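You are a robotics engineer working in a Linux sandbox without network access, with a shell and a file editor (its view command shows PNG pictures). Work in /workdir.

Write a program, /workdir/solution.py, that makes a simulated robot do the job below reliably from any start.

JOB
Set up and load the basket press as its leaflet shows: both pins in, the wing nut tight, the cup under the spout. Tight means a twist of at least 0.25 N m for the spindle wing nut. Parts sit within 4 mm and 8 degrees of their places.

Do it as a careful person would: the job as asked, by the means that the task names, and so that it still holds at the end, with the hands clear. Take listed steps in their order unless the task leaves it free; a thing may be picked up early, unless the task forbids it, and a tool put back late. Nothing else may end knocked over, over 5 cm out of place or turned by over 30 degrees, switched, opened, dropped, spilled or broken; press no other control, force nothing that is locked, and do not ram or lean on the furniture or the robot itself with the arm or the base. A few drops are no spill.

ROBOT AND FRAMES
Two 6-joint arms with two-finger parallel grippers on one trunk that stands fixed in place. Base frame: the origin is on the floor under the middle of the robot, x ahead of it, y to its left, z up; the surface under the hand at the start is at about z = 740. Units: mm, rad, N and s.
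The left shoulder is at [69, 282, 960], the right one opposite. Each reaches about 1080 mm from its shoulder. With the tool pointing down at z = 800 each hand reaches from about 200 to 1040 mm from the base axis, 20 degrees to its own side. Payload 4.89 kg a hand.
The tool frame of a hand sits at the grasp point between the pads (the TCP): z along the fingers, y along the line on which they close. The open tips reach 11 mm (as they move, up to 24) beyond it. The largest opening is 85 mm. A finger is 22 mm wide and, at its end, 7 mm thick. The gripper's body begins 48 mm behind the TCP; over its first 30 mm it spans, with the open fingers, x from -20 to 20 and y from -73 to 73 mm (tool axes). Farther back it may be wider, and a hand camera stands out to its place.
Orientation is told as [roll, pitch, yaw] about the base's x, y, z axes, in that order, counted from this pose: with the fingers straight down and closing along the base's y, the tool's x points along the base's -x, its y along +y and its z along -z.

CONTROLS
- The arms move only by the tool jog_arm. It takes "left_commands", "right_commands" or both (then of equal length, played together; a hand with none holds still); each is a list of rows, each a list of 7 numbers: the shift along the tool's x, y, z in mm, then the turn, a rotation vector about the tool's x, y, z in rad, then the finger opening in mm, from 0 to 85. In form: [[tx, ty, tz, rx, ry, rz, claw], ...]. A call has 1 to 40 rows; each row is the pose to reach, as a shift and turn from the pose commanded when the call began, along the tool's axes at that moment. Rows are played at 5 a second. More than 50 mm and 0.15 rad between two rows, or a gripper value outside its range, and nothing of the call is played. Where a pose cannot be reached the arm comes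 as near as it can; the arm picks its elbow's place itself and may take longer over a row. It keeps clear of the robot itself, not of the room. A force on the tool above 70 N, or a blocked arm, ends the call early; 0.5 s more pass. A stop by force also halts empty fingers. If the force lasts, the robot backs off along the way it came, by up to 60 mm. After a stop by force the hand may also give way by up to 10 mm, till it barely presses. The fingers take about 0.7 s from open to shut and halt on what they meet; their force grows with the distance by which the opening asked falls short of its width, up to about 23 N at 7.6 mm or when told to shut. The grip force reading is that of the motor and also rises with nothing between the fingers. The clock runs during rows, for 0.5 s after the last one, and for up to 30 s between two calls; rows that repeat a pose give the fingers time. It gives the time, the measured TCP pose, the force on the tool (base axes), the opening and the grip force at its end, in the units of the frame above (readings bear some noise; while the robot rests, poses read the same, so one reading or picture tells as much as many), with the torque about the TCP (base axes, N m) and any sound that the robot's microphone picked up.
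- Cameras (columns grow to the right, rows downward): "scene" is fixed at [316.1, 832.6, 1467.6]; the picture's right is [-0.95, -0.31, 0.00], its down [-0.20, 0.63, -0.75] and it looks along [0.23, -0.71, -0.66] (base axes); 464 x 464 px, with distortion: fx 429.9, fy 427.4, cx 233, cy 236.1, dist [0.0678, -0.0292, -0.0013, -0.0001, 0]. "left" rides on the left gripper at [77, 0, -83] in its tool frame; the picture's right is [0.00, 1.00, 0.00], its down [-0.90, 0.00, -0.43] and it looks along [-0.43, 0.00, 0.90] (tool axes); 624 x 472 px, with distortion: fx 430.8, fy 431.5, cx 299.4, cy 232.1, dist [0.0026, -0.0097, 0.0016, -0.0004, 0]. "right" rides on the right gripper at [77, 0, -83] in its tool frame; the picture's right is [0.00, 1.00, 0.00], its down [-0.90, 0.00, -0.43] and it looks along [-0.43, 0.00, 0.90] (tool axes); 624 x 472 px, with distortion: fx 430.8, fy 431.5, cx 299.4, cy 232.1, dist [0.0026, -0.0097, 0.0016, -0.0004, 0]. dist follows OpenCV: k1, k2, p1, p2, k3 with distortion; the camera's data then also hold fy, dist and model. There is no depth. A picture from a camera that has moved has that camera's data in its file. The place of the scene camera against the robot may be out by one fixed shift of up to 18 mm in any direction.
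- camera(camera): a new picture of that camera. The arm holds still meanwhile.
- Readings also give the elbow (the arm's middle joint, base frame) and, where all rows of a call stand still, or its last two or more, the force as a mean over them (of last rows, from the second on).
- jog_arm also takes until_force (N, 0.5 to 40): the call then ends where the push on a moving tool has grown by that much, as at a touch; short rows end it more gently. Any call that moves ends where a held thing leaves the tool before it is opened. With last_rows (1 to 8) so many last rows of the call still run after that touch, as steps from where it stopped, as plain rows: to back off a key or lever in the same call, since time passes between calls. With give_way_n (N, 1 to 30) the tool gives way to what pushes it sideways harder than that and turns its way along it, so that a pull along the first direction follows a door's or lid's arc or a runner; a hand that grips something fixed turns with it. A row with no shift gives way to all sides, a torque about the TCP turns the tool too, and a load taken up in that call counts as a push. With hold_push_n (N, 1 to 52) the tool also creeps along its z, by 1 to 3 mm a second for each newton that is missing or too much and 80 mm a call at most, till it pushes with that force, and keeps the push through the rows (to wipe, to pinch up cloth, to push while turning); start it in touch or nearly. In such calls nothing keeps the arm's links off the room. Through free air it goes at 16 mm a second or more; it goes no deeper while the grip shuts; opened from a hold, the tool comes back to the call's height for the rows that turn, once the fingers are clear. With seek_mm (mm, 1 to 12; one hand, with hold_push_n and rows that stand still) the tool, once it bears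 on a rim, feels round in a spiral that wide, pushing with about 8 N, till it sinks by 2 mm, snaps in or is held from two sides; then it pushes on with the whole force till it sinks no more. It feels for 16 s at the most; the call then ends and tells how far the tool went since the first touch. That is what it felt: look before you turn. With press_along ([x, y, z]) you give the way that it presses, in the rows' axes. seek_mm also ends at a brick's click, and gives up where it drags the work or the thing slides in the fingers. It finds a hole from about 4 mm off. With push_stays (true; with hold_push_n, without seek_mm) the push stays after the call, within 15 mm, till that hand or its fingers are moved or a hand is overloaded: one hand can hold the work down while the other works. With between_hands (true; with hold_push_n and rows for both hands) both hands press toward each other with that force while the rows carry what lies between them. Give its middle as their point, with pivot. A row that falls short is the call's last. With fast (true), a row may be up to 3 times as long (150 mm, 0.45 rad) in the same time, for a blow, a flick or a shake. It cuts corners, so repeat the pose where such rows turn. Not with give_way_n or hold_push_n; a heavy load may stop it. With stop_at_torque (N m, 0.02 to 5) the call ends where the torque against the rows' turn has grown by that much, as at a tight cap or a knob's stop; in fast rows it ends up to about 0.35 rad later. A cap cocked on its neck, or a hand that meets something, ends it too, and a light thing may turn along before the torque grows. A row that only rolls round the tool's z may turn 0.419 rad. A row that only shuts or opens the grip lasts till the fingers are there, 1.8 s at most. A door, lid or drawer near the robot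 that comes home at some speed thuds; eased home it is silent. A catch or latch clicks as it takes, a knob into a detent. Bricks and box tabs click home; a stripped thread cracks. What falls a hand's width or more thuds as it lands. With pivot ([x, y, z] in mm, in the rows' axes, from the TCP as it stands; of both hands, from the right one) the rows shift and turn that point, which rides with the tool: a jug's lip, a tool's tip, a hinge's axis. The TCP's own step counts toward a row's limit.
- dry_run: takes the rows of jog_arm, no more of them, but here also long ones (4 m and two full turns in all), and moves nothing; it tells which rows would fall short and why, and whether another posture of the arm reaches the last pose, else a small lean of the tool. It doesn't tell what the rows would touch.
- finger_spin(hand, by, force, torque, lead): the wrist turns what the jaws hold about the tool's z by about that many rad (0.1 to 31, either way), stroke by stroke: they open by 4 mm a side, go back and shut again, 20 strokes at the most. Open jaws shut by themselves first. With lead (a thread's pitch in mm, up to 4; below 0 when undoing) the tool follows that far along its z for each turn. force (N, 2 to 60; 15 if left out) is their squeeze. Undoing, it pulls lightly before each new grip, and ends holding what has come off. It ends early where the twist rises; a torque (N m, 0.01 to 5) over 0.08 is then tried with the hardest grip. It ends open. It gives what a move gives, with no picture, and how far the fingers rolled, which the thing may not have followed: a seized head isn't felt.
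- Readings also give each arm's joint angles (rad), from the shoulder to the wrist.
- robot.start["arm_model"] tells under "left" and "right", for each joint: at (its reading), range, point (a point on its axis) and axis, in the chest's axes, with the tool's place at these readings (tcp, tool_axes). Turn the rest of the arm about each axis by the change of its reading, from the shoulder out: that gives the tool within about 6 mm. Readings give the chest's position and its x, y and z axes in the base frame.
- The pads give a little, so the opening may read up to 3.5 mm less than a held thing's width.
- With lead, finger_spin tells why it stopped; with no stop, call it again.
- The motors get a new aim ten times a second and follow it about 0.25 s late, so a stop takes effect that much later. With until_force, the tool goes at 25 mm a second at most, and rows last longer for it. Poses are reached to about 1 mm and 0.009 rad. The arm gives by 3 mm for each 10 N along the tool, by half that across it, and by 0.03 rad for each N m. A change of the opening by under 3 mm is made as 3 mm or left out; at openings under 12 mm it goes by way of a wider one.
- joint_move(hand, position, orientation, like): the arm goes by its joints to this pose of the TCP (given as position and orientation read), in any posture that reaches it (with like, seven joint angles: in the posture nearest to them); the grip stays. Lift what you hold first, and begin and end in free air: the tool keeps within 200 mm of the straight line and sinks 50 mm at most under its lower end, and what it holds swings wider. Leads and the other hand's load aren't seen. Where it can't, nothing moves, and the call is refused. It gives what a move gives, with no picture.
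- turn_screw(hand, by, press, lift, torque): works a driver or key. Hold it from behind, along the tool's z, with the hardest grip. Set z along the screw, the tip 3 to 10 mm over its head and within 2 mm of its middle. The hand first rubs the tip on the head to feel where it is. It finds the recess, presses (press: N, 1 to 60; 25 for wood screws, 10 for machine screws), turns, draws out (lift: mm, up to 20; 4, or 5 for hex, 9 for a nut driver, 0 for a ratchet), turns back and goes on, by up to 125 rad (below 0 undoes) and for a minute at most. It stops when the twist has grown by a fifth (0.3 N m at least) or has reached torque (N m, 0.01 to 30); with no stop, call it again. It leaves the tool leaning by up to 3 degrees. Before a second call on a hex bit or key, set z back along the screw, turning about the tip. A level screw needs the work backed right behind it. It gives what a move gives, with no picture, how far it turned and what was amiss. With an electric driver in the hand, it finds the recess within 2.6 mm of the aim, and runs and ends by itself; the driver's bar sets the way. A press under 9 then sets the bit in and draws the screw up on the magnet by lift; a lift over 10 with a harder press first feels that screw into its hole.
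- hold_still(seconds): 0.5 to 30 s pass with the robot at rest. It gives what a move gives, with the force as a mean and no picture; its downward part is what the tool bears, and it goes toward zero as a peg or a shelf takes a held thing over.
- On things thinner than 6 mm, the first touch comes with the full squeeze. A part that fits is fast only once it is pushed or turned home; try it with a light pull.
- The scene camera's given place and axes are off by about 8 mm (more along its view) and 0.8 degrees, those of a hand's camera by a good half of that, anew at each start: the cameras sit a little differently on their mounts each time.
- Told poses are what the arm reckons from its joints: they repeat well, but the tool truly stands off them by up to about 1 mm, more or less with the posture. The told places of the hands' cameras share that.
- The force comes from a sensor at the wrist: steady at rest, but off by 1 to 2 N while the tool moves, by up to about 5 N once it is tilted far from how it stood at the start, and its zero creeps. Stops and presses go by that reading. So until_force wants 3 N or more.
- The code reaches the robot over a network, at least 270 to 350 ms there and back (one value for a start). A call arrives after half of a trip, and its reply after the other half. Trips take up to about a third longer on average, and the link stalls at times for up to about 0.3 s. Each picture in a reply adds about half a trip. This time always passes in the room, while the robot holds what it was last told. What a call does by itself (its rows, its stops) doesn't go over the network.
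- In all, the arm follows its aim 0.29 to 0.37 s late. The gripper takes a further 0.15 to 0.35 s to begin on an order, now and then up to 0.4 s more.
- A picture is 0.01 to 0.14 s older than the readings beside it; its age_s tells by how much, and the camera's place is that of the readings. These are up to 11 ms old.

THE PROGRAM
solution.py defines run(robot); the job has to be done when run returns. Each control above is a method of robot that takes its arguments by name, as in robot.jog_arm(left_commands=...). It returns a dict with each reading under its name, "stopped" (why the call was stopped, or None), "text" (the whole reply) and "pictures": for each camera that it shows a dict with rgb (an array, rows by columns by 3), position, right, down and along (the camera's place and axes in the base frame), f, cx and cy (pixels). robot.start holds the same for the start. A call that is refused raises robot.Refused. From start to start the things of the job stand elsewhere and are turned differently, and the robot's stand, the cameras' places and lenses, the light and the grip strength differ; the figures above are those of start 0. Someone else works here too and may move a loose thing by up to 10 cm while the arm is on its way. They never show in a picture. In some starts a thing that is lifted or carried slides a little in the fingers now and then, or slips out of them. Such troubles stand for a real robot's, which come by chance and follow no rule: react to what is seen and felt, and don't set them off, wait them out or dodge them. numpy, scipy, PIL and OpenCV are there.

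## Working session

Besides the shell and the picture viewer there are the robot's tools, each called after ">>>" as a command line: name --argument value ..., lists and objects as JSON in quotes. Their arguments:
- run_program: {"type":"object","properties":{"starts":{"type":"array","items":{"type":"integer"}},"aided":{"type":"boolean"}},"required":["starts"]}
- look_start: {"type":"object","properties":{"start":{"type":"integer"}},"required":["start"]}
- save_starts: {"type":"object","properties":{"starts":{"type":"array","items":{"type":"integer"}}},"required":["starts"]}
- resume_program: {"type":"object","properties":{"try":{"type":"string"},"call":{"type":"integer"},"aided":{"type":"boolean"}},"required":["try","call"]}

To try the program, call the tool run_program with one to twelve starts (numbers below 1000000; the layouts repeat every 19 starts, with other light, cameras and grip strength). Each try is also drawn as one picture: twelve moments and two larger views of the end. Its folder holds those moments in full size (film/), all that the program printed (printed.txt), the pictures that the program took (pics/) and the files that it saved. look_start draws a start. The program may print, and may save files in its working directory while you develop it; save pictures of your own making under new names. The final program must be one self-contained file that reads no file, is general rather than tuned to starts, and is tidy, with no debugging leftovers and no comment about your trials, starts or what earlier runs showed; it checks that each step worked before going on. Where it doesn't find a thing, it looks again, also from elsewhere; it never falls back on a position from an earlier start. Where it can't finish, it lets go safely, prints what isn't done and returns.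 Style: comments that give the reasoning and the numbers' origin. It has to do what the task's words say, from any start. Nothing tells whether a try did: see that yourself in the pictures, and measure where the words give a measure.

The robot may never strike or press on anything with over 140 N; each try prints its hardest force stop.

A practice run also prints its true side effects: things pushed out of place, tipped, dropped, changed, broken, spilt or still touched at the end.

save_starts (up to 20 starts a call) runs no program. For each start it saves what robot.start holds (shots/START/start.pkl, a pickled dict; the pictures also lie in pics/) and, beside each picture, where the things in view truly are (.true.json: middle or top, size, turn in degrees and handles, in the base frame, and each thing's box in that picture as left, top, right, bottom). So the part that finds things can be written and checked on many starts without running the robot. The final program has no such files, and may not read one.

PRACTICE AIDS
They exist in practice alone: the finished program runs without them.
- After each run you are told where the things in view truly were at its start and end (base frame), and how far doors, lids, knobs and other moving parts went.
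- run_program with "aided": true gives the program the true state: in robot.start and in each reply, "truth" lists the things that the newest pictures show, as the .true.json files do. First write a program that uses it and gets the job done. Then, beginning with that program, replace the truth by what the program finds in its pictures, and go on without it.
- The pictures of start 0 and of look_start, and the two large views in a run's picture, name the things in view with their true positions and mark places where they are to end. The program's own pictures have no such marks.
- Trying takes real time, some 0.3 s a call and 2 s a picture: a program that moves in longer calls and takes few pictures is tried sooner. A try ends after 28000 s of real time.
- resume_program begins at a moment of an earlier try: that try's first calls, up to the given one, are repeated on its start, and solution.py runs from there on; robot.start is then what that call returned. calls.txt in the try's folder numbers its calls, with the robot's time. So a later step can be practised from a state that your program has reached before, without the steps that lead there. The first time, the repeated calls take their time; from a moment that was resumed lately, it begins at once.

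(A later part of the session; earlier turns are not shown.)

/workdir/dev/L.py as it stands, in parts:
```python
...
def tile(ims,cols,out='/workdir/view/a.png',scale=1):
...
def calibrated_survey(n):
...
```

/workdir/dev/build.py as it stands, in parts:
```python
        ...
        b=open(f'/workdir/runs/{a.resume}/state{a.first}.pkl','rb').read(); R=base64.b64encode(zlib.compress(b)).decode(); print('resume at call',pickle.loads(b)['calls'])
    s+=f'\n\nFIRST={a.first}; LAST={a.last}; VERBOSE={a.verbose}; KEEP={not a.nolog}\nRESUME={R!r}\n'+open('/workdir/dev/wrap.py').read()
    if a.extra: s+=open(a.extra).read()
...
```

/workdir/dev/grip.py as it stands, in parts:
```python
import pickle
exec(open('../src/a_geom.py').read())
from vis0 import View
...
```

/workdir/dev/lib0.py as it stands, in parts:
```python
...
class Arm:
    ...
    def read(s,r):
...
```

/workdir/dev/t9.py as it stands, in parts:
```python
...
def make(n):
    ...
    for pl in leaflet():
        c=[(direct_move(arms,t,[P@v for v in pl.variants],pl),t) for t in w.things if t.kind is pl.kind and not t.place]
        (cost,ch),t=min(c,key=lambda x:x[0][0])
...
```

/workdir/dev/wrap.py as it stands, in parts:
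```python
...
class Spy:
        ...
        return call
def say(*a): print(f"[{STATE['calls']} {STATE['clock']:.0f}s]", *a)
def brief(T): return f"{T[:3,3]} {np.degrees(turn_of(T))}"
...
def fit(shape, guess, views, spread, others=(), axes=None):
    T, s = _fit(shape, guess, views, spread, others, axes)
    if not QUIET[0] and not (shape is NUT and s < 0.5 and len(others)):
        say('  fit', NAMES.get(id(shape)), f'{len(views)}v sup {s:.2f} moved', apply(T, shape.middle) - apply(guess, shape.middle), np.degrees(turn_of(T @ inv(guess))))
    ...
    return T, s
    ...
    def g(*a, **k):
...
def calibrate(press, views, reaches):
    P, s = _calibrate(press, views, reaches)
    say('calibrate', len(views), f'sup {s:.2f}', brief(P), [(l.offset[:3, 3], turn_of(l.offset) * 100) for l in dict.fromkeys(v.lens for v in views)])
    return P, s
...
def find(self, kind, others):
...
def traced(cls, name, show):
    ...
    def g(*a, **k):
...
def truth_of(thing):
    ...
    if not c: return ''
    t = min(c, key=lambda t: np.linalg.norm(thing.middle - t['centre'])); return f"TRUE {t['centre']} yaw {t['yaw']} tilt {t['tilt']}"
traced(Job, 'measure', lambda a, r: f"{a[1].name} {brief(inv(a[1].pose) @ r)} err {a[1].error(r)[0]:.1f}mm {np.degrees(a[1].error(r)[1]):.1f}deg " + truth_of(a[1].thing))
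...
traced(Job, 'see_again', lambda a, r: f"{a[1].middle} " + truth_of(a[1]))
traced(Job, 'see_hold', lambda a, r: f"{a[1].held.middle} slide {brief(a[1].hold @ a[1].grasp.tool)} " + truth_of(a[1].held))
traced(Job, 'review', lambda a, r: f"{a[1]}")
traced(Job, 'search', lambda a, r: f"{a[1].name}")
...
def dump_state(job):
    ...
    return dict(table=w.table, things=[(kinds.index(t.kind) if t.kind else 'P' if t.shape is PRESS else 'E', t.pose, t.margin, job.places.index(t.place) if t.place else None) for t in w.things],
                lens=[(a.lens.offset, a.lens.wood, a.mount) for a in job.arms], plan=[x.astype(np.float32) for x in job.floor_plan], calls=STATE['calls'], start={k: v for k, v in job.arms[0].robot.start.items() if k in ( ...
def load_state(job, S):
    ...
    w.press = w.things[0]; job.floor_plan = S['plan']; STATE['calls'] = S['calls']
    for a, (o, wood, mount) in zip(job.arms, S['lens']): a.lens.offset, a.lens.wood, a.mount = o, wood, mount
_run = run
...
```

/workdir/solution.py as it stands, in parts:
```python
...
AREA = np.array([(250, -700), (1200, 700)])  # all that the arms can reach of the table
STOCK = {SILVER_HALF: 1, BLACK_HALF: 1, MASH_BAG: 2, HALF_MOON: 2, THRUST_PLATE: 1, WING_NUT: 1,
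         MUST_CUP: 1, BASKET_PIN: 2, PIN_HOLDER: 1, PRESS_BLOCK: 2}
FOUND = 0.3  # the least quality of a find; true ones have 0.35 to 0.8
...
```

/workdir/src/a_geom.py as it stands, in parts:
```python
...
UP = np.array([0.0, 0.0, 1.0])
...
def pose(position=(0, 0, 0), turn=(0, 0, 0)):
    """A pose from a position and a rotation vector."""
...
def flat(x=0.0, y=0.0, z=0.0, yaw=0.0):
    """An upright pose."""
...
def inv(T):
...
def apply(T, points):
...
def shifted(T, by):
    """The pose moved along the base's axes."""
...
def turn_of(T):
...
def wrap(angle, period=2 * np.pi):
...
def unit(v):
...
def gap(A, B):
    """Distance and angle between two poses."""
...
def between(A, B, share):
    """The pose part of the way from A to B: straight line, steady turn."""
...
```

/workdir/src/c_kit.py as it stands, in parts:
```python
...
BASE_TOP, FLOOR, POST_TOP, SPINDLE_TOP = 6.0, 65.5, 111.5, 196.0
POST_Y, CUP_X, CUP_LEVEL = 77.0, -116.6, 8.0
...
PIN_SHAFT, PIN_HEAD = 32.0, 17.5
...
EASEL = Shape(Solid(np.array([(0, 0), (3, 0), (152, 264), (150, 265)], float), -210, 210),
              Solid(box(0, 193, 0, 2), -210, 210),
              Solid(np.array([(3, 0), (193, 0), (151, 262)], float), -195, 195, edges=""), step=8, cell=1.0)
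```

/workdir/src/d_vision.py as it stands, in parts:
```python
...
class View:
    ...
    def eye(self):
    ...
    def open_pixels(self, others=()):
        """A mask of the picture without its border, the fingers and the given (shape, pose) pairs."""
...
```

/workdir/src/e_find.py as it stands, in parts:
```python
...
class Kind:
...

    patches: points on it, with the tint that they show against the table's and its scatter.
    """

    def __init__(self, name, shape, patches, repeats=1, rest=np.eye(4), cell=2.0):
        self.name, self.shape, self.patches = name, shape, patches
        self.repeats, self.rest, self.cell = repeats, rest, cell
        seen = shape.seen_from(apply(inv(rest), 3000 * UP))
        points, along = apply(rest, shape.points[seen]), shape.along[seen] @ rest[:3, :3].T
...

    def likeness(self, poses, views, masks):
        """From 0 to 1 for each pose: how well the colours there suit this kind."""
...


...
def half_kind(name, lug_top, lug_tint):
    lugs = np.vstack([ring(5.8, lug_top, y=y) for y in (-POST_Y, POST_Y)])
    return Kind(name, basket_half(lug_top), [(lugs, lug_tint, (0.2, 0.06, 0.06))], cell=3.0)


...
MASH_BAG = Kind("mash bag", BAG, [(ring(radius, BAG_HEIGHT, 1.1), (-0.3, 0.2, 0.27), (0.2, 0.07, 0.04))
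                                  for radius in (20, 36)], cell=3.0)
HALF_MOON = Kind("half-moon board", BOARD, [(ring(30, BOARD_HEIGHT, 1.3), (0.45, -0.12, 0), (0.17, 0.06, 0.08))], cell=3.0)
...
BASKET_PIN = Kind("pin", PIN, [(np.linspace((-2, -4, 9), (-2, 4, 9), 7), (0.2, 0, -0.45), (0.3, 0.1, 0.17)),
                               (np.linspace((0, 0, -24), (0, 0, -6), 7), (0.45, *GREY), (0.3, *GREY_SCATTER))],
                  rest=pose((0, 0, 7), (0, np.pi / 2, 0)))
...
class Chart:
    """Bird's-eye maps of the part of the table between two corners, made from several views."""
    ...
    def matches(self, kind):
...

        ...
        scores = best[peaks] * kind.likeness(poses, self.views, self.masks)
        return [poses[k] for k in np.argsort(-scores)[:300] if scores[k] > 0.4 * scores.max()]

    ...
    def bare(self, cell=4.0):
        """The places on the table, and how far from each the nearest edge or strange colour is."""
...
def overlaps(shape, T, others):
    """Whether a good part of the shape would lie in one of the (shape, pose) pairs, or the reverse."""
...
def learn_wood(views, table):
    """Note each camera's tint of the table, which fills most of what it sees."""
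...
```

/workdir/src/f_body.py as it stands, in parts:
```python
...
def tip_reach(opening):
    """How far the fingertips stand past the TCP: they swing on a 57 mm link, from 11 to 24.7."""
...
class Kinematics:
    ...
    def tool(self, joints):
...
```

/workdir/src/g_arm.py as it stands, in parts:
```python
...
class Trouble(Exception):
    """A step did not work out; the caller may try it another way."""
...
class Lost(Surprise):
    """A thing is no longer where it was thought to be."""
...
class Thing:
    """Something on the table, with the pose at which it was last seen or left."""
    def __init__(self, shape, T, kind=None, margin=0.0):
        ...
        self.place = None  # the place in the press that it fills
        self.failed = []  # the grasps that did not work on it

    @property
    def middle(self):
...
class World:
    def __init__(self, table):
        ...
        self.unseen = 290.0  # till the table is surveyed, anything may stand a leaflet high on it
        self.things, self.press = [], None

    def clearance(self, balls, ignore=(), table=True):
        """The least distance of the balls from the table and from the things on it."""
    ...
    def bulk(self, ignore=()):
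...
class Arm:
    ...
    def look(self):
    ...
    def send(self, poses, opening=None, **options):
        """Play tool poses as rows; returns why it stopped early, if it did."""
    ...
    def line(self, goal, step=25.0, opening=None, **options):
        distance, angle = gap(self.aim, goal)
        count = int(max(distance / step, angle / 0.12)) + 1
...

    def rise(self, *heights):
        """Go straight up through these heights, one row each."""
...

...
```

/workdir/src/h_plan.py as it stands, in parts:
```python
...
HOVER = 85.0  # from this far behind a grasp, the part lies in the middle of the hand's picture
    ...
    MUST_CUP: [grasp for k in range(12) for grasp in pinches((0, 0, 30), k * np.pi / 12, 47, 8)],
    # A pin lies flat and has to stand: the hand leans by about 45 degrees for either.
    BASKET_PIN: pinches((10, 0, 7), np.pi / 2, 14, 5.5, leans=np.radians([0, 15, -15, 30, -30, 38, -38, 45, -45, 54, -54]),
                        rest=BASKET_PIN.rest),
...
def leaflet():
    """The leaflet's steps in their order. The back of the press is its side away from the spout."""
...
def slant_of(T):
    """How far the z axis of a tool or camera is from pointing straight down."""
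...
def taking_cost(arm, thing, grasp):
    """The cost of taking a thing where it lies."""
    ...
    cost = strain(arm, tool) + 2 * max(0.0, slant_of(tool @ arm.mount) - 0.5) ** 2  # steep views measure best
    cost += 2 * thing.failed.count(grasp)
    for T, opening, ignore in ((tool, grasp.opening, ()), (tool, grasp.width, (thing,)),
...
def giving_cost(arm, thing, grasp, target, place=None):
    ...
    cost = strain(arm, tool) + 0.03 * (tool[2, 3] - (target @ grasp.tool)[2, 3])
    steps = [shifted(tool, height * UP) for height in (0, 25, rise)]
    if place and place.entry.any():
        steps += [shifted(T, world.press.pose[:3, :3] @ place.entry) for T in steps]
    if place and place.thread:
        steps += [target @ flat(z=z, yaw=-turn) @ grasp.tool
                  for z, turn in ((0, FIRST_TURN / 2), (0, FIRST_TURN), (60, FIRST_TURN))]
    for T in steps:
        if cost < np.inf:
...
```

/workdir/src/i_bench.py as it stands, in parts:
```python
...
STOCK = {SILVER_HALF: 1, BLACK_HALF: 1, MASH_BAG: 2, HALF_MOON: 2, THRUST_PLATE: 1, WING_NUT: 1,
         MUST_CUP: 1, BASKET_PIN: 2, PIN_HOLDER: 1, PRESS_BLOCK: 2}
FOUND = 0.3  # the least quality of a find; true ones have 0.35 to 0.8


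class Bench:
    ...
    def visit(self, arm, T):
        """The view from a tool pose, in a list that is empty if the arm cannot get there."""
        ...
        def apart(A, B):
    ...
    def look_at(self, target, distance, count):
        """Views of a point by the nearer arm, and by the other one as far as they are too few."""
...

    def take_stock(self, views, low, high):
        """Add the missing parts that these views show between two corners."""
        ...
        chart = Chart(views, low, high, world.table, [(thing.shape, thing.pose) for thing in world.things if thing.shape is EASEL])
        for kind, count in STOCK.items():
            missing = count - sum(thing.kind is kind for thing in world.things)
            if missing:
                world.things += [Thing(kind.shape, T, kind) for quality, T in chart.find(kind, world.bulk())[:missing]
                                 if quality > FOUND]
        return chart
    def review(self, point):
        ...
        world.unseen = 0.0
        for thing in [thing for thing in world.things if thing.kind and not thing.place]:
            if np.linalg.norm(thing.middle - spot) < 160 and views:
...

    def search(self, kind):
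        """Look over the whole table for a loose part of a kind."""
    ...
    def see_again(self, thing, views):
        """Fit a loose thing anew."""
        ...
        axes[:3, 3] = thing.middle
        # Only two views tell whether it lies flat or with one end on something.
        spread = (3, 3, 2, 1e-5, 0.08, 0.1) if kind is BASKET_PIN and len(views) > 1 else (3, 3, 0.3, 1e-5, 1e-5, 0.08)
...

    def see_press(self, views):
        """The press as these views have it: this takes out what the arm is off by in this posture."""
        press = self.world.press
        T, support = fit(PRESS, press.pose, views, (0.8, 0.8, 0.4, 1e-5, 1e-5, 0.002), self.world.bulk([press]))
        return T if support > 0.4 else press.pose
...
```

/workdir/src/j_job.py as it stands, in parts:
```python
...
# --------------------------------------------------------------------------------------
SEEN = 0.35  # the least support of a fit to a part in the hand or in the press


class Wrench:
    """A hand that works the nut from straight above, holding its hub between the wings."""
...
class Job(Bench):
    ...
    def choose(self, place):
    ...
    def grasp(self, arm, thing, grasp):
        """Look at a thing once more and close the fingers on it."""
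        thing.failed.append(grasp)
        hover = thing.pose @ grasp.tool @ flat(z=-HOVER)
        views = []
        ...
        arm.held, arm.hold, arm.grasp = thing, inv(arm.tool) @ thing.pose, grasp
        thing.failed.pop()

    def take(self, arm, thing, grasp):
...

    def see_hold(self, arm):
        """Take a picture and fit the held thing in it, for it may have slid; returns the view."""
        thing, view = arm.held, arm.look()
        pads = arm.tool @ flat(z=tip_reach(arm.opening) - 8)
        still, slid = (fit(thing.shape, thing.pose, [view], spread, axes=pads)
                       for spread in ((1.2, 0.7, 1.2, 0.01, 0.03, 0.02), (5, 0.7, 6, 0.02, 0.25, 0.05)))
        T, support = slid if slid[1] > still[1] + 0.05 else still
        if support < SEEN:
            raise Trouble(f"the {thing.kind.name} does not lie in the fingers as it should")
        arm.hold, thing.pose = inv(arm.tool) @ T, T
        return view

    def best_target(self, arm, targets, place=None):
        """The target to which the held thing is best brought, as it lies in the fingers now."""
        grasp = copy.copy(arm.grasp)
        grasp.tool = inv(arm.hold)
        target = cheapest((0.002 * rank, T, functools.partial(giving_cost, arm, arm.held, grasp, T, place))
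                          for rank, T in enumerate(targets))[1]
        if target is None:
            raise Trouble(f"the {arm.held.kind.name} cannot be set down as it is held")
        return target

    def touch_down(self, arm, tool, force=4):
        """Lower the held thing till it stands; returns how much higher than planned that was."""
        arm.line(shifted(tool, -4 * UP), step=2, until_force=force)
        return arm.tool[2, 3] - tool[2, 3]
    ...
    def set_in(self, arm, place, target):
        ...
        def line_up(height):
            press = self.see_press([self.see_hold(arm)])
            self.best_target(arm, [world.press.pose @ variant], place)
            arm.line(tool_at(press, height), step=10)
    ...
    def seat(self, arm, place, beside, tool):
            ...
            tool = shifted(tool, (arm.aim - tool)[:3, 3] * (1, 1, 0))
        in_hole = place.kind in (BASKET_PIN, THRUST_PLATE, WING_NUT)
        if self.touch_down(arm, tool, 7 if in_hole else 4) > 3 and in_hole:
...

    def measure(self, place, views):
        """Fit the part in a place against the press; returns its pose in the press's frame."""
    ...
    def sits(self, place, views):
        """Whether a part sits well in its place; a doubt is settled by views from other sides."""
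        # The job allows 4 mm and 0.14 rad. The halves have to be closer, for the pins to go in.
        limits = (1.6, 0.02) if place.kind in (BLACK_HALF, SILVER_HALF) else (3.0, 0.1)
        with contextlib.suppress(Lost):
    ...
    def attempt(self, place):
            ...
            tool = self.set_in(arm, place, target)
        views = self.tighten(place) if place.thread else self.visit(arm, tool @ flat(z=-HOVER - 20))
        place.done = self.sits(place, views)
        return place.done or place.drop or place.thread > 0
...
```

View /workdir/view/a.png

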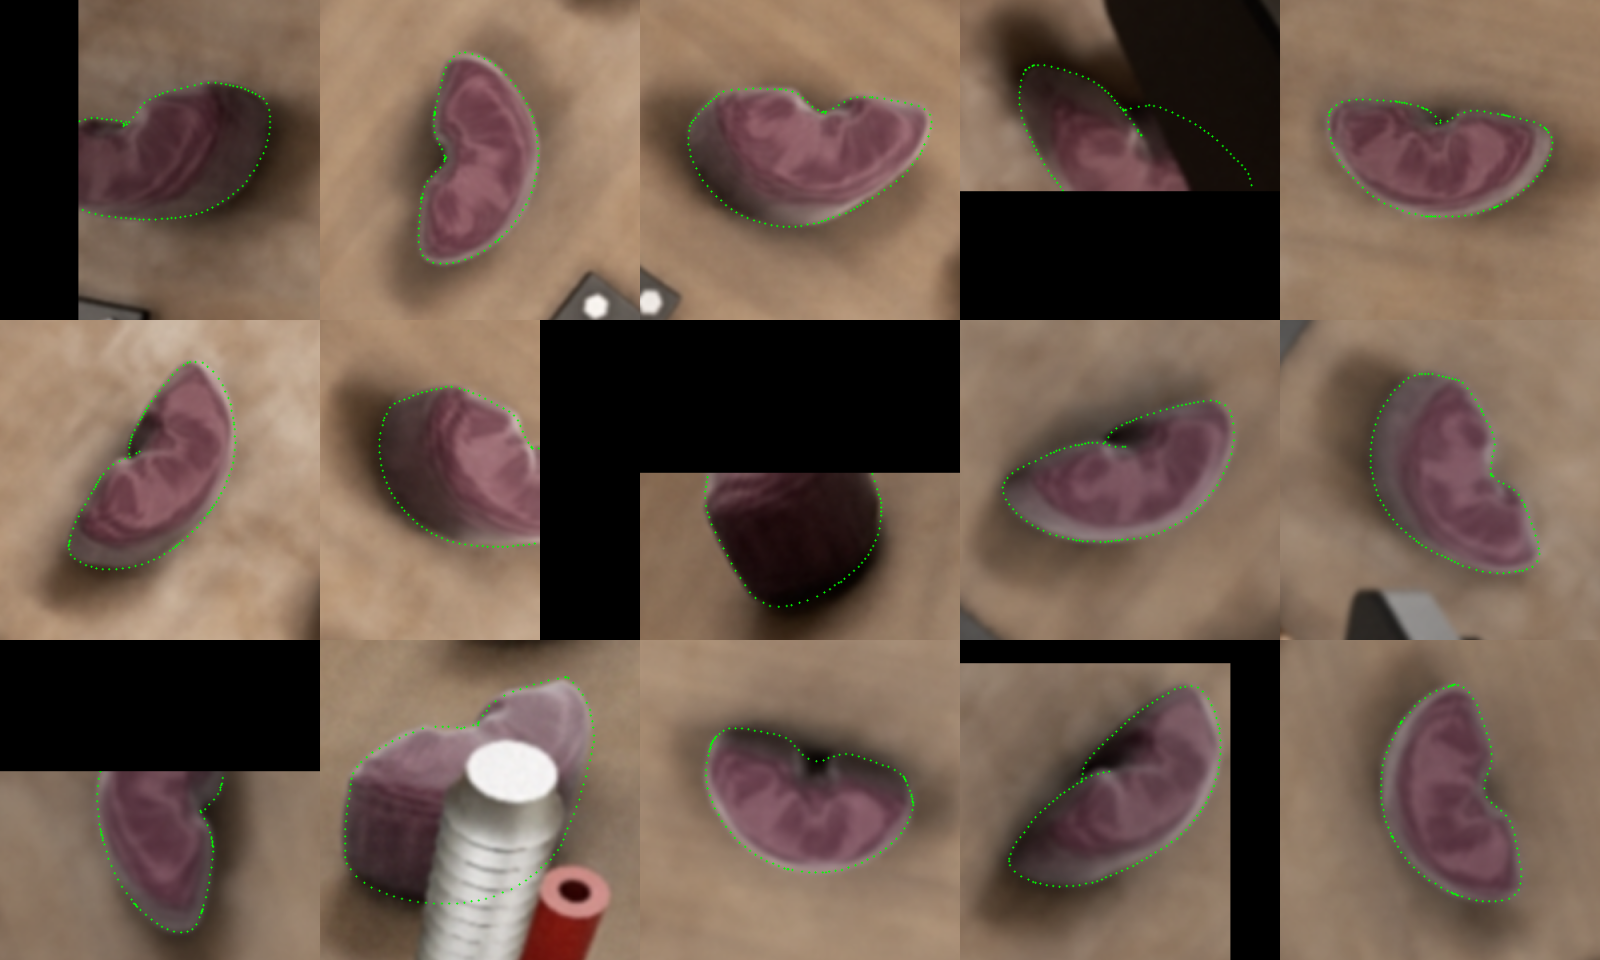

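```bash
cd /workdir && cat > dev/ed.py <<'EOF'
def sub(p,a,b,n=1):
    p=p if '/' in p else [f for f in __import__('glob').glob(f'/workdir/src/{p}_*.py')][0]
    s=open(p).read(); assert a in s,(p,a); open(p,'w').write(s.replace(a,b,n))
def span(p,a,z,b):
    """replace from the start of a up to (not including) z"""
    p=p if '/' in p else [f for f in __import__('glob').glob(f'/workdir/src/{p}_*.py')][0]
    s=open(p).read(); i=s.index(a); j=s.index(z,i+1) if z else len(s); open(p,'w').write(s[:i]+b+s[j:])
EOF
python - <<'EOF'
exec(open('/workdir/dev/ed.py').read())
sub('e',"if scores[k] > 0.4 * scores.max()]","if scores[k] > 0.15 * scores.max()]")
sub('e','''    patches: points on it, with the tint that they show against the table's and its scatter.
    """

    def __init__(self, name, shape, patches, repeats=1, rest=np.eye(4), cell=2.0):
        self.name, self.shape, self.patches = name, shape, patches
''','''    patches: points on it, with the tint that they show against the table's and its scatter.
    bar: the least quality of a find. True ones have 0.4 to 0.75, look-alikes up to 0.4.
    """

    def __init__(self, name, shape, patches, repeats=1, rest=np.eye(4), cell=2.0, bar=0.39):
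        self.name, self.shape, self.patches, self.bar = name, shape, patches, bar
''')
sub('e',"(0.2, 0.06, 0.06))], cell=3.0)","(0.2, 0.06, 0.06))], cell=3.0, bar=0.3)")
sub('e',"for radius in (20, 36)], cell=3.0)","for radius in (20, 36)], cell=3.0, bar=0.15)")
sub('i','FOUND = 0.3  # the least quality of a find; true ones have 0.35 to 0.8\n','')
sub('i',"if quality > FOUND]","if quality > kind.bar]")
sub('i','''            missing = count - sum(thing.kind is kind for thing in world.things)
            if missing:
                world.things += [Thing(kind.shape, T, kind) for quality, T in chart.find(kind, world.bulk())[:missing]
''','''            if self.missing(kind):
                world.things += [Thing(kind.shape, T, kind) for quality, T in chart.find(kind, world.bulk())[:self.missing(kind)]
''')
sub('i',"for kind, count in STOCK.items():","for kind in STOCK:")
sub('i','''    def take_stock(self''','''    def missing(self, kind):
        return STOCK[kind] - sum(thing.kind is kind for thing in self.world.things)

    def take_stock(self''')
span('i',"        for thing in [thing for thing in world.things if thing.kind and not thing.place]:","    def search(",'''        near = [thing for thing in world.things
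                if views and thing.kind and not thing.place and np.linalg.norm(thing.middle - spot) < 160]
        world.things = [thing for thing in world.things if thing not in near]
        self.take_stock(views, spot - 240, spot + 240)
        for thing in near:
            if self.missing(thing.kind) and not overlaps(thing.shape, thing.pose, world.bulk()):
                with contextlib.suppress(Lost):
                    self.see_again(thing, views)
                    world.things.append(thing)

''')
span('i',"        # Only two views tell whether","    def see_press",'''        # Only two views tell whether it lies flat or with one end raised.
        spread = (3, 3, 1, 1e-5, 0.08, 0.1) if kind is BASKET_PIN and len(views) > 1 else (3, 3, 0.1, 1e-5, 1e-5, 0.08)
        T, support = fit(thing.shape, thing.pose, views, spread, world.bulk([thing]), axes)
        if support * kind.likeness([T], views, [view.open_pixels() for view in views])[0] ** 0.15 < SEEN:
            raise Lost(thing, f"the {kind.name} is not where it had been")
        thing.pose = shifted(T, max(0.0, world.table - apply(T, thing.shape.points)[:, 2].min()) * UP)

''')
sub('i',"(0.8, 0.8, 0.4, 1e-5, 1e-5, 0.002)","(0.4, 0.4, 0.2, 1e-5, 1e-5, 0.001)")
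sub('i',"PRESS_BLOCK: 2}\n","PRESS_BLOCK: 2}\nSEEN = 0.3  # the least support of a fit to a part that is looked at closely\n")
sub('j',"SEEN = 0.35  # the least support of a fit to a part in the hand or in the press\n\n\n","")
# failed grasps live in the world
sub('g',"        self.failed = []  # the grasps that did not work on it\n","")
sub('g',"        self.things, self.press = [], None\n","        self.things, self.press = [], None\n        self.failed = []  # the grasps that did not work\n")
sub('h',"cost += 2 * thing.failed.count(grasp)","cost += 2 * arm.world.failed.count(grasp)")
sub('j',"        thing.failed.append(grasp)\n","        self.world.failed.append(grasp)\n")
sub('j',"        thing.failed.pop()\n","        self.world.failed.pop()\n")
sub('h',"leans=np.radians([0, 15, -15, 30, -30, 38, -38, 45, -45, 54, -54])","leans=np.radians([0, 10, -10, 20, -20, 27, -27, 34, -34, 45, -45, 54, -54])")
sub('h',"    # A pin lies flat and has to stand: the hand leans by about 45 degrees for either.\n","    # A pin lies flat and has to stand: the hand's leans before and after add up to a right angle.\n")
sub('h','''    if place and place.entry.any():
        steps +=''','''    if place and place.kind is BASKET_PIN:
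        # From some 28 degrees off the pin's axis the camera sees the point past the head, and
        # sees it shift against the hole whichever way.
        sight = unit((tool @ arm.mount)[:3, 3] - target[:3, 3])
        cost += 8 * (np.arccos(sight[2]) - 0.5) ** 2
    if place and place.entry.any():
        steps +=''')
span('j','    def see_hold(','    def best_target(','''    def see_hold(self, arm):
        """Take a picture and fit the held thing in it; returns the view.

        Its distance from the camera hardly shows and is kept as it was. If it is seen to have
        slid or swung between the pads, it has gone the way that its weight pulls it.
        """
        thing, view = arm.held, arm.look()
        pads = arm.tool @ flat(z=tip_reach(arm.opening) - 8)
        sight = unit(pads[:3, 3] - view.eye)

        def fitted(way, spread):
            x, _, z = way @ pads[:3, :3]
            return fit(thing.shape, thing.pose, [view], spread, axes=pads @ pose(turn=(0, np.arctan2(x, z), 0)))

        still = fitted(sight, (0.8, 0.8, 0.05, 0.015, 0.03, 0.02))
        slid = fitted(-UP, (0.6, 0.8, 6, 0.03, 0.25, 0.05))
        shown = abs((apply(slid[0], thing.shape.middle) - thing.middle) @ np.cross(sight, pads[:3, 1]))
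        changed = shown > 1.8 and slid[1] > still[1] - 0.03 or gap(slid[0], still[0])[1] > 0.05 and slid[1] > still[1] + 0.08
        T, support = slid if changed or still[1] < SEEN else still
        if support < SEEN:
            raise Trouble(f"the {thing.kind.name} does not lie in the fingers as it should")
        arm.hold, thing.pose = inv(arm.tool) @ T, T
        return view

''')
sub('j','''            press = self.see_press([self.see_hold(arm)])
            self.best_target''','''            views = [self.see_hold(arm)]
            press = self.see_press(views)
            if place.kind is BASKET_PIN:
                for half in self.places[:2]:
                    with contextlib.suppress(Lost):
                        self.measure(half, views)
            self.best_target''')
span('j','''        in_hole = place.kind in''','    def measure(','''        if place.kind is BASKET_PIN:
            return self.thread_pin(arm, tool)
        return self.touch_down(arm, tool, 7 if place.mouth == SPINDLE_TOP else 4) < 3

    def thread_pin(self, arm, tool):
        """Lower the held pin through both lugs into the post; tells whether it went in.

        The point goes into each lug's hole where that is seen, and draws the lug along to the next.
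        """
        post, path = (tool @ arm.hold)[:3, 3], []
        for half, depths in ((self.places[1], (-4, 6)), (self.places[0], (6, 13.5))):
            holes = apply(half.thing.pose, [(0, -POST_Y, 0), (0, POST_Y, 0)])
            aside = min((holes - post) * (1, 1, 0), key=np.linalg.norm)
            path += [shifted(tool, aside + (PIN_SHAFT - depth) * UP) for depth in depths]
        path = [arm.aim, *path, shifted(tool, (PIN_SHAFT - 13.5) * UP), shifted(tool, -3 * UP)]
        rows = [T for A, B in zip(path, path[1:]) for T in steps(A, B, 1.5)]
        # The post begins 15 mm down. A pin that is 5 mm into it finds the rest of its way alone;
        # one that meets nothing at all has missed the lugs.
        return bool(arm.send(rows, until_force=7)) and arm.tool[2, 3] - tool[2, 3] < PIN_SHAFT - 20

''')
span('g','        distance, angle = gap(self.aim, goal)','    def rise(','''        return self.send(steps(self.aim, goal, step), opening, **options)

''')
s=open('src/a_geom.py').read().rstrip('\n')
open('src/a_geom.py','w').write(s+'''


def steps(A, B, step):
    """Poses from A on to B, at most step mm and 0.12 rad apart."""
    distance, angle = gap(A, B)
    count = int(max(distance / step, angle / 0.12)) + 1
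    return [between(A, B, (k + 1) / count) for k in range(count)]


''')
sub('h',"    steps = [shifted(tool, height * UP)","    stations = [shifted(tool, height * UP)")
sub('h',"        steps += [shifted(T, world.press.pose[:3, :3] @ place.entry) for T in steps]","        stations += [shifted(T, world.press.pose[:3, :3] @ place.entry) for T in stations]")
sub('h',"        steps += [target @","        stations += [target @")
sub('h',"    for T in steps:","    for T in stations:")
sub('j','''        # The job allows 4 mm and 0.14 rad. The halves have to be closer, for the pins to go in.
        limits = (1.6, 0.02) if''','''        # The job allows 4 mm and 0.14 rad. The halves have to be closer, for the lugs to meet.
        limits = (2.5, 0.03) if''')
sub('j','''        views = self.tighten(place) if place.thread else self.visit(arm, tool @ flat(z=-HOVER - 20))
''','''        views = self.tighten(place) if place.thread else (
            self.visit(arm, tool @ flat(z=-HOVER - 20)) or self.look_at(place.thing.middle, 230, 1))
''')
# dev wrapper: trace to a file
W='/workdir/dev/wrap.py'
sub(W,'''def say(*a): print(f"[{STATE['calls']} {STATE['clock']:.0f}s]", *a)''','''_print = print; TRACE = open('trace.txt', 'w')
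def say(*a): _print(' '.join(' '.join(map(str, (f"[{STATE['calls']} {STATE['clock']:.0f}s]", *a))).replace('np.float64', '').replace('array', '').split()), file=TRACE, flush=True)
def print(*a): _print(*a); say('PRINT', *a)''')
sub(W,"if not QUIET[0] and not (shape","if views and not QUIET[0] and not (shape")
sub(W,"[(l.offset[:3, 3], turn_of(l.offset) * 100) for l","[(l.offset[:3, 3], l.zeros * 1000) for l")
sub(W,"lens=[(a.lens.offset, a.lens.wood, a.mount) for a in job.arms]","lens=[(vars(a.lens), a.mount) for a in job.arms]")
sub(W,"for a, (o, wood, mount) in zip(job.arms, S['lens']): a.lens.offset, a.lens.wood, a.mount = o, wood, mount","for a, (l, mount) in zip(job.arms, S['lens']): vars(a.lens).update(l); a.mount = mount")
sub(W,"""slide {brief(a[1].hold @ a[1].grasp.tool)} " + truth_of(a[1].held))""","""slide {brief(a[1].hold @ a[1].grasp.tool)} " + truth_of(a[1].held))
traced(Job, 'thread_pin', lambda a, r: f"{r} left {a[1].tool[2,3]-a[2][2,3]:.1f} force {a[1].force}")""")
sub(W,"""return f"TRUE {t['centre']} yaw""","""return f"ERR {(thing.middle - t['centre']).round(1)} TRUE {t['centre']} yaw""")
EOF
sed -i 's/for t in w.things if t.kind is pl.kind and not t.place\]/for t in w.things if t.kind is pl.kind and not t.place]/' dev/t9.py
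export OMP_NUM_THREADS=1; (python dev/t9.py 0 1 2 3 4 5 6 7 8 9 > /tmp/a.txt 2>&1 &  python dev/t9.py 10 11 12 13 14 15 16 17 18 > /tmp/b.txt 2>&1; wait); cat /tmp/a.txt /tmp/b.txt
```

```text
0: hal:l1.3/36 hal:l1.3/36 pin:r2.8/10 pin:l29.4/10 bag:l2.3/12 bag:l2.3/12 boa:l1.6/12 boa:r1.6/12 blo:l0.5/12 blo:l0.5/12 pla:l1.1/0 nut:l0.4/0 cup:l0.3/12 47
1: hal:l1.3/36 hal:l1.3/36 pin:r4.3/10 PIN:NONE bag:l2.3/12 bag:l2.3/12 boa:l1.6/12 boa:l1.6/12 blo:r0.5/12 blo:l0.5/12 pla:l1.2/12 nut:r0.4/0 cup:r0.3/12 47
2: hal:l1.3/36 hal:r1.3/36 pin:l2.9/20 PIN:NONE bag:r2.3/12 bag:r3.6/0 BOARD:NONE BOARD:NONE blo:l0.5/12 blo:l1.1/12 pla:l2.4/36 nut:l0.5/12 CUP:NONE 15
3: hal:l1.3/36 hal:l1.3/36 pin:r2.7/20 pin:r3.2/20 bag:l2.3/12 bag:l2.3/12 boa:l1.6/12 boa:l1.6/12 blo:l0.5/12 blo:l0.5/12 pla:l1.1/0 nut:r0.5/12 cup:l0.3/12 44
4: hal:l1.3/36 hal:l1.3/36 pin:r2.6/20 pin:l2.5/10 bag:l2.3/12 bag:l2.3/12 boa:l1.6/12 boa:l1.6/12 blo:l0.5/12 blo:r0.6/12 pla:l1.1/0 nut:r0.4/0 cup:l0.3/12 53
5: hal:l1.4/36 hal:l1.3/36 pin:r2.9/20 PIN:NONE bag:r3.5/24 bag:l2.3/12 boa:r1.6/12 boa:r1.6/12 blo:r0.5/12 blo:r0.9/0 pla:r1.7/24 nut:r0.5/12 cup:r0.3/12 19
6: hal:l1.3/36 hal:l1.3/36 pin:l3.3/20 PIN:NONE bag:l2.3/12 bag:l2.3/12 boa:l1.6/12 boa:r1.6/12 blo:l0.5/12 blo:l0.6/12 pla:r1.1/0 nut:l0.4/0 cup:l0.3/12 35
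7: hal:l1.3/36 hal:r1.3/36 pin:r2.7/20 pin:l2.4/10 bag:l2.3/12 bag:l2.3/12 boa:l1.6/12 boa:l1.6/12 blo:r0.5/12 blo:l0.6/12 pla:l1.1/0 nut:r0.4/0 cup:r0.3/12 44
8: hal:l1.3/36 hal:l1.3/36 pin:r13.9/27 pin:l3.6/0 bag:l2.3/12 bag:l2.3/12 boa:l1.6/12 boa:l1.6/12 blo:l0.5/12 blo:r0.5/12 pla:l1.1/0 nut:l0.4/0 cup:l0.3/12 60
9: hal:l1.3/36 hal:l1.3/36 pin:r2.7/20 pin:l3.8/10 bag:l2.3/12 bag:l2.3/12 boa:l1.6/12 boa:l1.6/12 blo:l0.5/12 blo:l0.5/12 pla:r1.1/0 nut:l0.4/0 cup:l0.3/12 34
10: hal:l1.3/36 hal:l1.3/36 pin:r2.7/20 pin:r3.3/20 bag:l2.3/12 bag:l2.3/12 boa:l1.6/12 boa:l1.6/12 blo:l0.5/12 blo:r3.4/12 pla:r1.1/0 nut:r0.4/0 cup:l0.3/12 44
11: hal:l1.3/36 hal:l1.3/36 pin:r2.9/20 pin:l3.7/0 bag:l2.3/12 bag:l2.3/12 boa:r1.6/12 boa:l1.6/12 blo:r0.5/12 blo:r4.4/12 pla:r1.1/0 nut:l0.6/12 cup:l0.3/12 27
12: hal:l1.6/36 hal:l1.5/24 PIN:NONE pin:l6.9/10 bag:l2.3/12 bag:l2.3/12 boa:l1.6/12 boa:r1.6/12 blo:l0.5/12 blo:l0.5/12 pla:r1.2/12 NUT:NONE cup:l0.3/12 28
13: hal:l1.3/36 hal:l1.3/36 pin:r3.0/20 pin:r3.6/27 bag:l2.3/12 bag:l2.3/12 boa:l1.6/12 boa:l1.9/12 blo:l0.5/12 blo:l0.5/12 pla:r1.1/0 nut:l0.4/0 cup:l0.3/12 27
14: hal:l1.3/36 hal:r1.3/36 pin:r3.0/20 PIN:NONE bag:l2.3/12 bag:l2.3/12 boa:l1.6/12 boa:l1.6/12 blo:l0.5/12 blo:r0.6/12 pla:l1.1/0 nut:r0.5/12 cup:l0.3/12 42
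15: hal:l1.3/36 hal:l1.3/36 pin:r2.6/20 pin:r3.1/20 bag:l2.3/12 bag:l2.3/12 boa:l1.6/12 boa:r3.1/48 blo:l0.5/12 blo:l0.5/12 pla:l1.1/0 nut:r0.4/0 cup:l0.3/12 43
16: hal:l1.3/36 hal:l1.3/36 pin:r2.8/20 pin:l2.8/20 bag:l2.3/12 bag:l2.3/12 boa:l1.6/12 boa:l1.6/12 blo:r0.5/12 blo:l0.5/12 pla:l1.1/0 nut:r0.4/0 cup:l0.3/12 48
17: hal:l1.4/36 hal:l1.3/36 PIN:NONE PIN:NONE bag:l2.3/12 bag:l2.3/12 boa:l1.6/12 boa:l1.6/12 blo:l0.5/12 blo:r0.5/12 pla:r1.1/0 nut:l0.4/0 cup:l0.3/12 36
18: hal:l1.3/36 hal:l1.3/36 pin:r19.4/20 PIN:NONE bag:l2.3/12 bag:l2.3/12 boa:r1.6/12 boa:r1.6/12 blo:r0.5/12 blo:l0.5/12 pla:r1.4/24 nut:r0.4/0 cup:l0.3/12 33
```

```bash
cd /workdir && cat > dev/t10.py <<'EOF'
exec(open('/workdir/dev/t9.py').read().split("if __name__")[0])
def make_job(n):
    w,arms=make(n); j=Job.__new__(Job); j.world,j.arms,j.places=w,arms,leaflet()
    f=f'/workdir/dev/surv/plan{n}.pkl'
    if not os.path.exists(f):
        views,lens,truth,P=calibrated_survey(n); views=[v for v in views if v.lens is not lens['scene']]; learn_wood(views,740)
        pickle.dump(Chart(views,*AREA,740,[(t.shape,t.pose) for t in w.things if t.shape is EASEL]).bare(),open(f,'wb'))
    j.floor_plan=pickle.load(open(f,'rb')); return j
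if __name__=='__main__':
  for n in map(int,sys.argv[1:]):
    j=make_job(n); P=j.world.press.pose; line=f'{n}:'; t0=time.time()
    for pl in j.places:
        line+=f" {pl.name.split()[-1][:3]}:"
        for k in range(3):
            try: t,(arm,g,T),direct=j.choose(pl)
            except Stuck: t=[t for t in j.world.things if t.kind is pl.kind and not t.place][-1]; line+=f'STUCK{t.middle.round()}'; T=P@pl.pose; break
            line+=f"{arm.side[0]}{taking_cost(arm,t,g):.1f}/{np.degrees(slant_of(t.pose@g.tool)):.0f}"
            if direct: break
            t.pose=T; line+='>'
        t.place=pl; t.pose=T
    print(line,round(time.time()-t0),flush=True)
EOF
export OMP_NUM_THREADS=1; (timeout 560 python dev/t10.py 0 1 2 5 6 > /tmp/a.txt 2>&1 &  timeout 560 python dev/t10.py 8 12 14 17 18 > /tmp/b.txt 2>&1; wait); cat /tmp/a.txt /tmp/b.txt
```

```text
0: hal:l0.2/36 hal:l0.2/36 pin:r0.3/10 pin:l0.2/0>l0.3/10 bag:l0.0/12 bag:l0.0/12 boa:l0.2/12 boa:r0.2/12 blo:l0.2/12 blo:l0.2/12 pla:l1.1/0 nut:l0.4/0 cup:l0.2/12 51
1: hal:l0.2/36 hal:l0.2/36 pin:r2.0/10 pin:STUCK[751. -79. 747.] bag:l0.0/12 bag:l0.0/12 boa:l0.2/12 boa:l0.2/12 blo:r0.2/12 blo:l0.2/12 pla:l1.1/12 nut:r0.4/0 cup:r0.2/12 50
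2: hal:l0.2/36 hal:r0.2/36 pin:l0.4/20 pin:l0.2/0>r0.8/34 bag:r0.0/12 bag:r0.1/0 boa:STUCK[1047.   39.  747.] boa:STUCK[ 979. -188.  747.] blo:l0.2/12 blo:l0.6/12 pla:l1.8/36 nut:l0.4/12 cup:STUCK[ 755. -425.  761.] 30
5: hal:l0.2/36 hal:l0.2/36 pin:r0.4/20 pin:STUCK[ 925. -478.  747.] bag:r0.0/24 bag:l0.0/12 boa:r0.2/12 boa:r0.2/12 blo:r0.2/12 blo:r0.2/0 pla:r1.4/24 nut:r0.4/12 cup:r0.2/12 22
6: hal:l0.2/36 hal:l0.2/36 pin:l0.7/20 pin:STUCK[ 680. -109.  747.] bag:l0.0/12 bag:l0.0/12 boa:l0.2/12 boa:r0.2/12 blo:l0.2/12 blo:l0.3/12 pla:r1.1/0 nut:l0.4/0 cup:l0.2/12 40
8: hal:l0.2/36 hal:l0.2/36 pin:l0.2/0>l0.6/20 pin:r0.3/10>l0.4/10 bag:l0.0/12 bag:l0.0/12 boa:l0.2/12 boa:l0.2/12 blo:l0.2/12 blo:r0.2/12 pla:l1.1/0 nut:l0.4/0 cup:l0.2/12 70
12: hal:l0.2/36 hal:l0.2/24 pin:l0.3/10>l0.6/20 pin:r1.8/20>l0.4/10 bag:l0.0/12 bag:l0.0/12 boa:l0.2/12 boa:r0.2/12 blo:l0.2/12 blo:l0.2/12 pla:r1.1/12 nut:STUCK[ 944. -166.  751.] cup:l0.2/12 43
14: hal:l0.2/36 hal:r0.2/36 pin:r0.4/20 pin:STUCK[ 548. -293.  747.] bag:l0.0/12 bag:l0.0/12 boa:l0.2/12 boa:l0.2/12 blo:l0.2/12 blo:r0.3/12 pla:l1.1/0 nut:r0.4/12 cup:l0.2/12 45
17: hal:l0.2/36 hal:l0.2/36 pin:l0.3/0>r0.6/20 pin:STUCK[741. -26. 747.] bag:l0.0/12 bag:l0.0/12 boa:l0.2/12 boa:l0.2/12 blo:l0.2/12 blo:r0.2/12 pla:r1.1/0 nut:l0.4/0 cup:l0.2/12 46
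18: hal:l0.2/36 hal:l0.2/36 pin:l3.8/20>r0.6/20 pin:STUCK[ 685. -320.  747.] bag:l0.0/12 bag:l0.0/12 boa:r0.2/12 boa:r0.2/12 blo:r0.2/12 blo:l0.2/12 pla:r1.2/24 nut:r0.4/0 cup:l0.2/12 41
```

```bash
cd /workdir && cat > dev/map.py <<'EOF'
exec(open('/workdir/dev/t10.py').read().split("if __name__")[0])
def plot(w,c,half=170,s=1.5,label=''):
    im=np.full((int(2*half*s),int(2*half*s),3),255,np.uint8)
    f=lambda p:np.rint(np.c_[(c[1]+half-p[:,1])*s,(c[0]+half-p[:,0])*s]).astype(int)
    for t in w.things:
        P=apply(t.pose,t.shape.points); h=np.clip((P[:,2]-740)/140,0,1)
        for p,k in zip(f(P),h): cv2.circle(im,tuple(p.tolist()),1,(int(255*(1-k)),0,int(255*k)),-1)
    cv2.putText(im,label,(5,15),0,0.5,(0,100,0),1); cv2.rectangle(im,(0,0),im.shape[1::-1],0); return im
if __name__=='__main__':
    ims=[]
    for n,c in ((1,(751,-79)),(2,(1000,-70)),(2,(755,-425)),(5,(925,-478)),(6,(680,-109)),(12,(944,-166)),(14,(548,-293)),(17,(741,-26)),(18,(685,-320))):
        w,arms=make(n); ims.append(plot(w,c,label=f'{n} {c}'))
    tile(ims,3)
EOF
python dev/map.py
```

```text
Traceback (most recent call last):
  File "/workdir/dev/map.py", line 1, in <module>
    exec(open('/workdir/dev/t10.py').read().split("if __name__")[0])
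    ~~~~^^^^^^^^^^^^^^^^^^^^^^^^^^^^^^^^^^^^^^^^^^^^^^^^^^^^^^^^^^^^
  File "<string>", line 1
    exec(open('/workdir/dev/t9.py').read().split("
                                                 ^
SyntaxError: unterminated string literal (detected at line 1)
```

View /workdir/view/a.png

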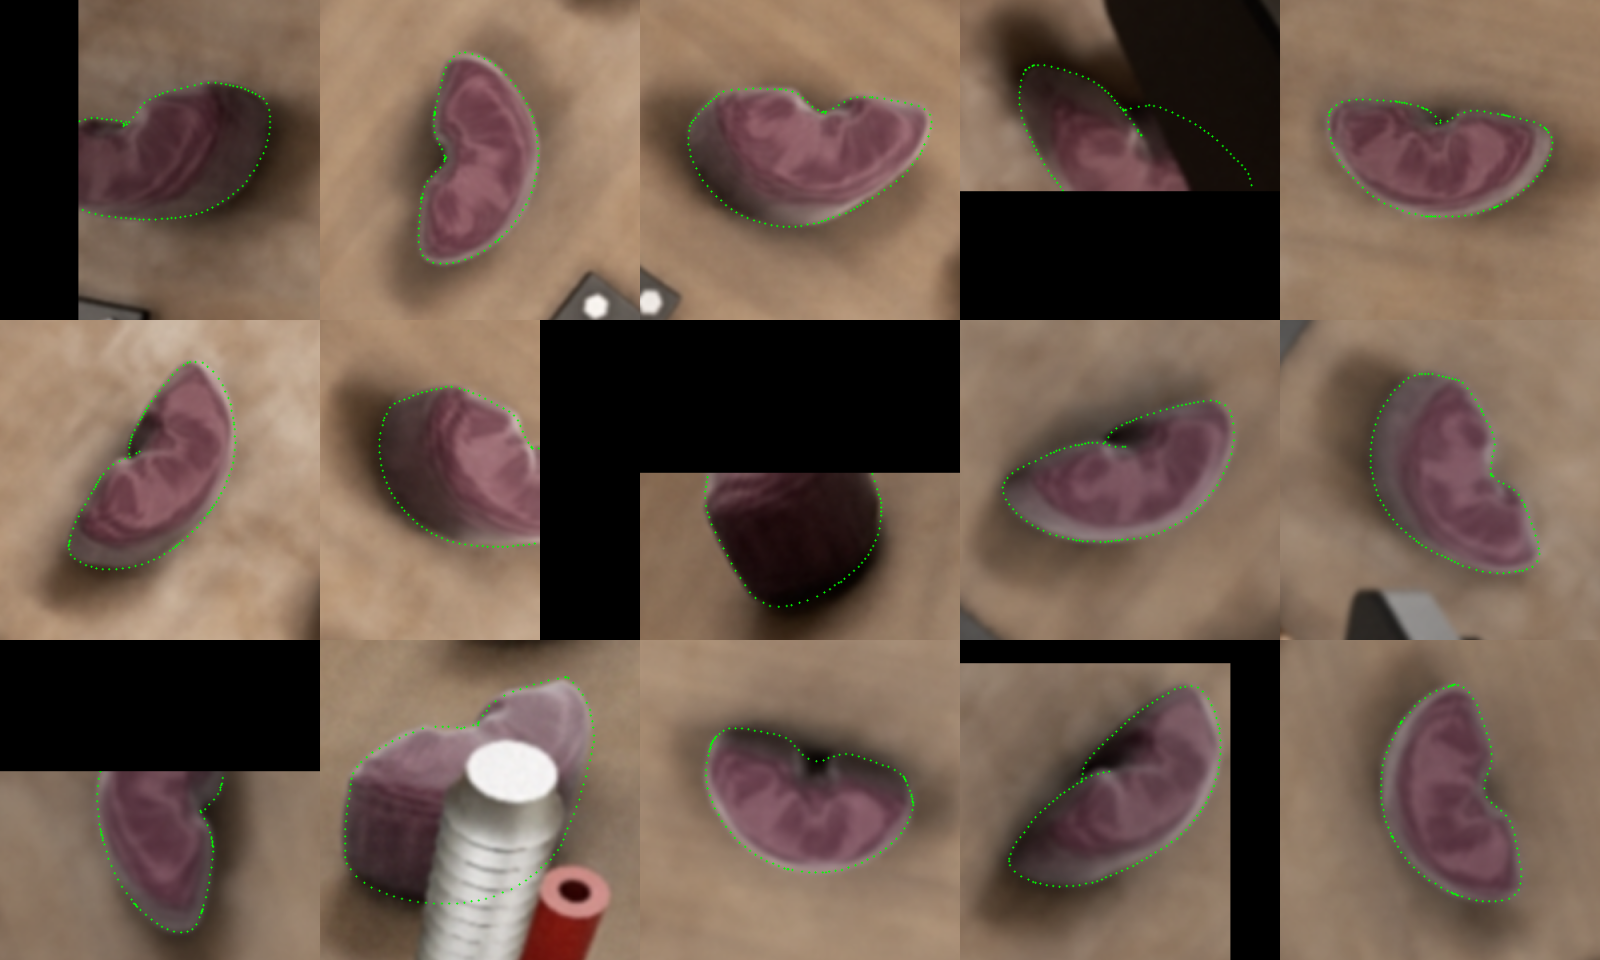

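```bash
cd /workdir && sed -i '1s/.*/from_t9=open("\/workdir\/dev\/t9.py").read(); exec(from_t9[:from_t9.rindex("if __na"+"me__")])/' dev/t10.py && sed -i '1s/.*/_s=open("\/workdir\/dev\/t10.py").read(); exec(_s[:_s.rindex("if __na"+"me__")])/' dev/map.py && python dev/map.py
```

```text
(no output)
```

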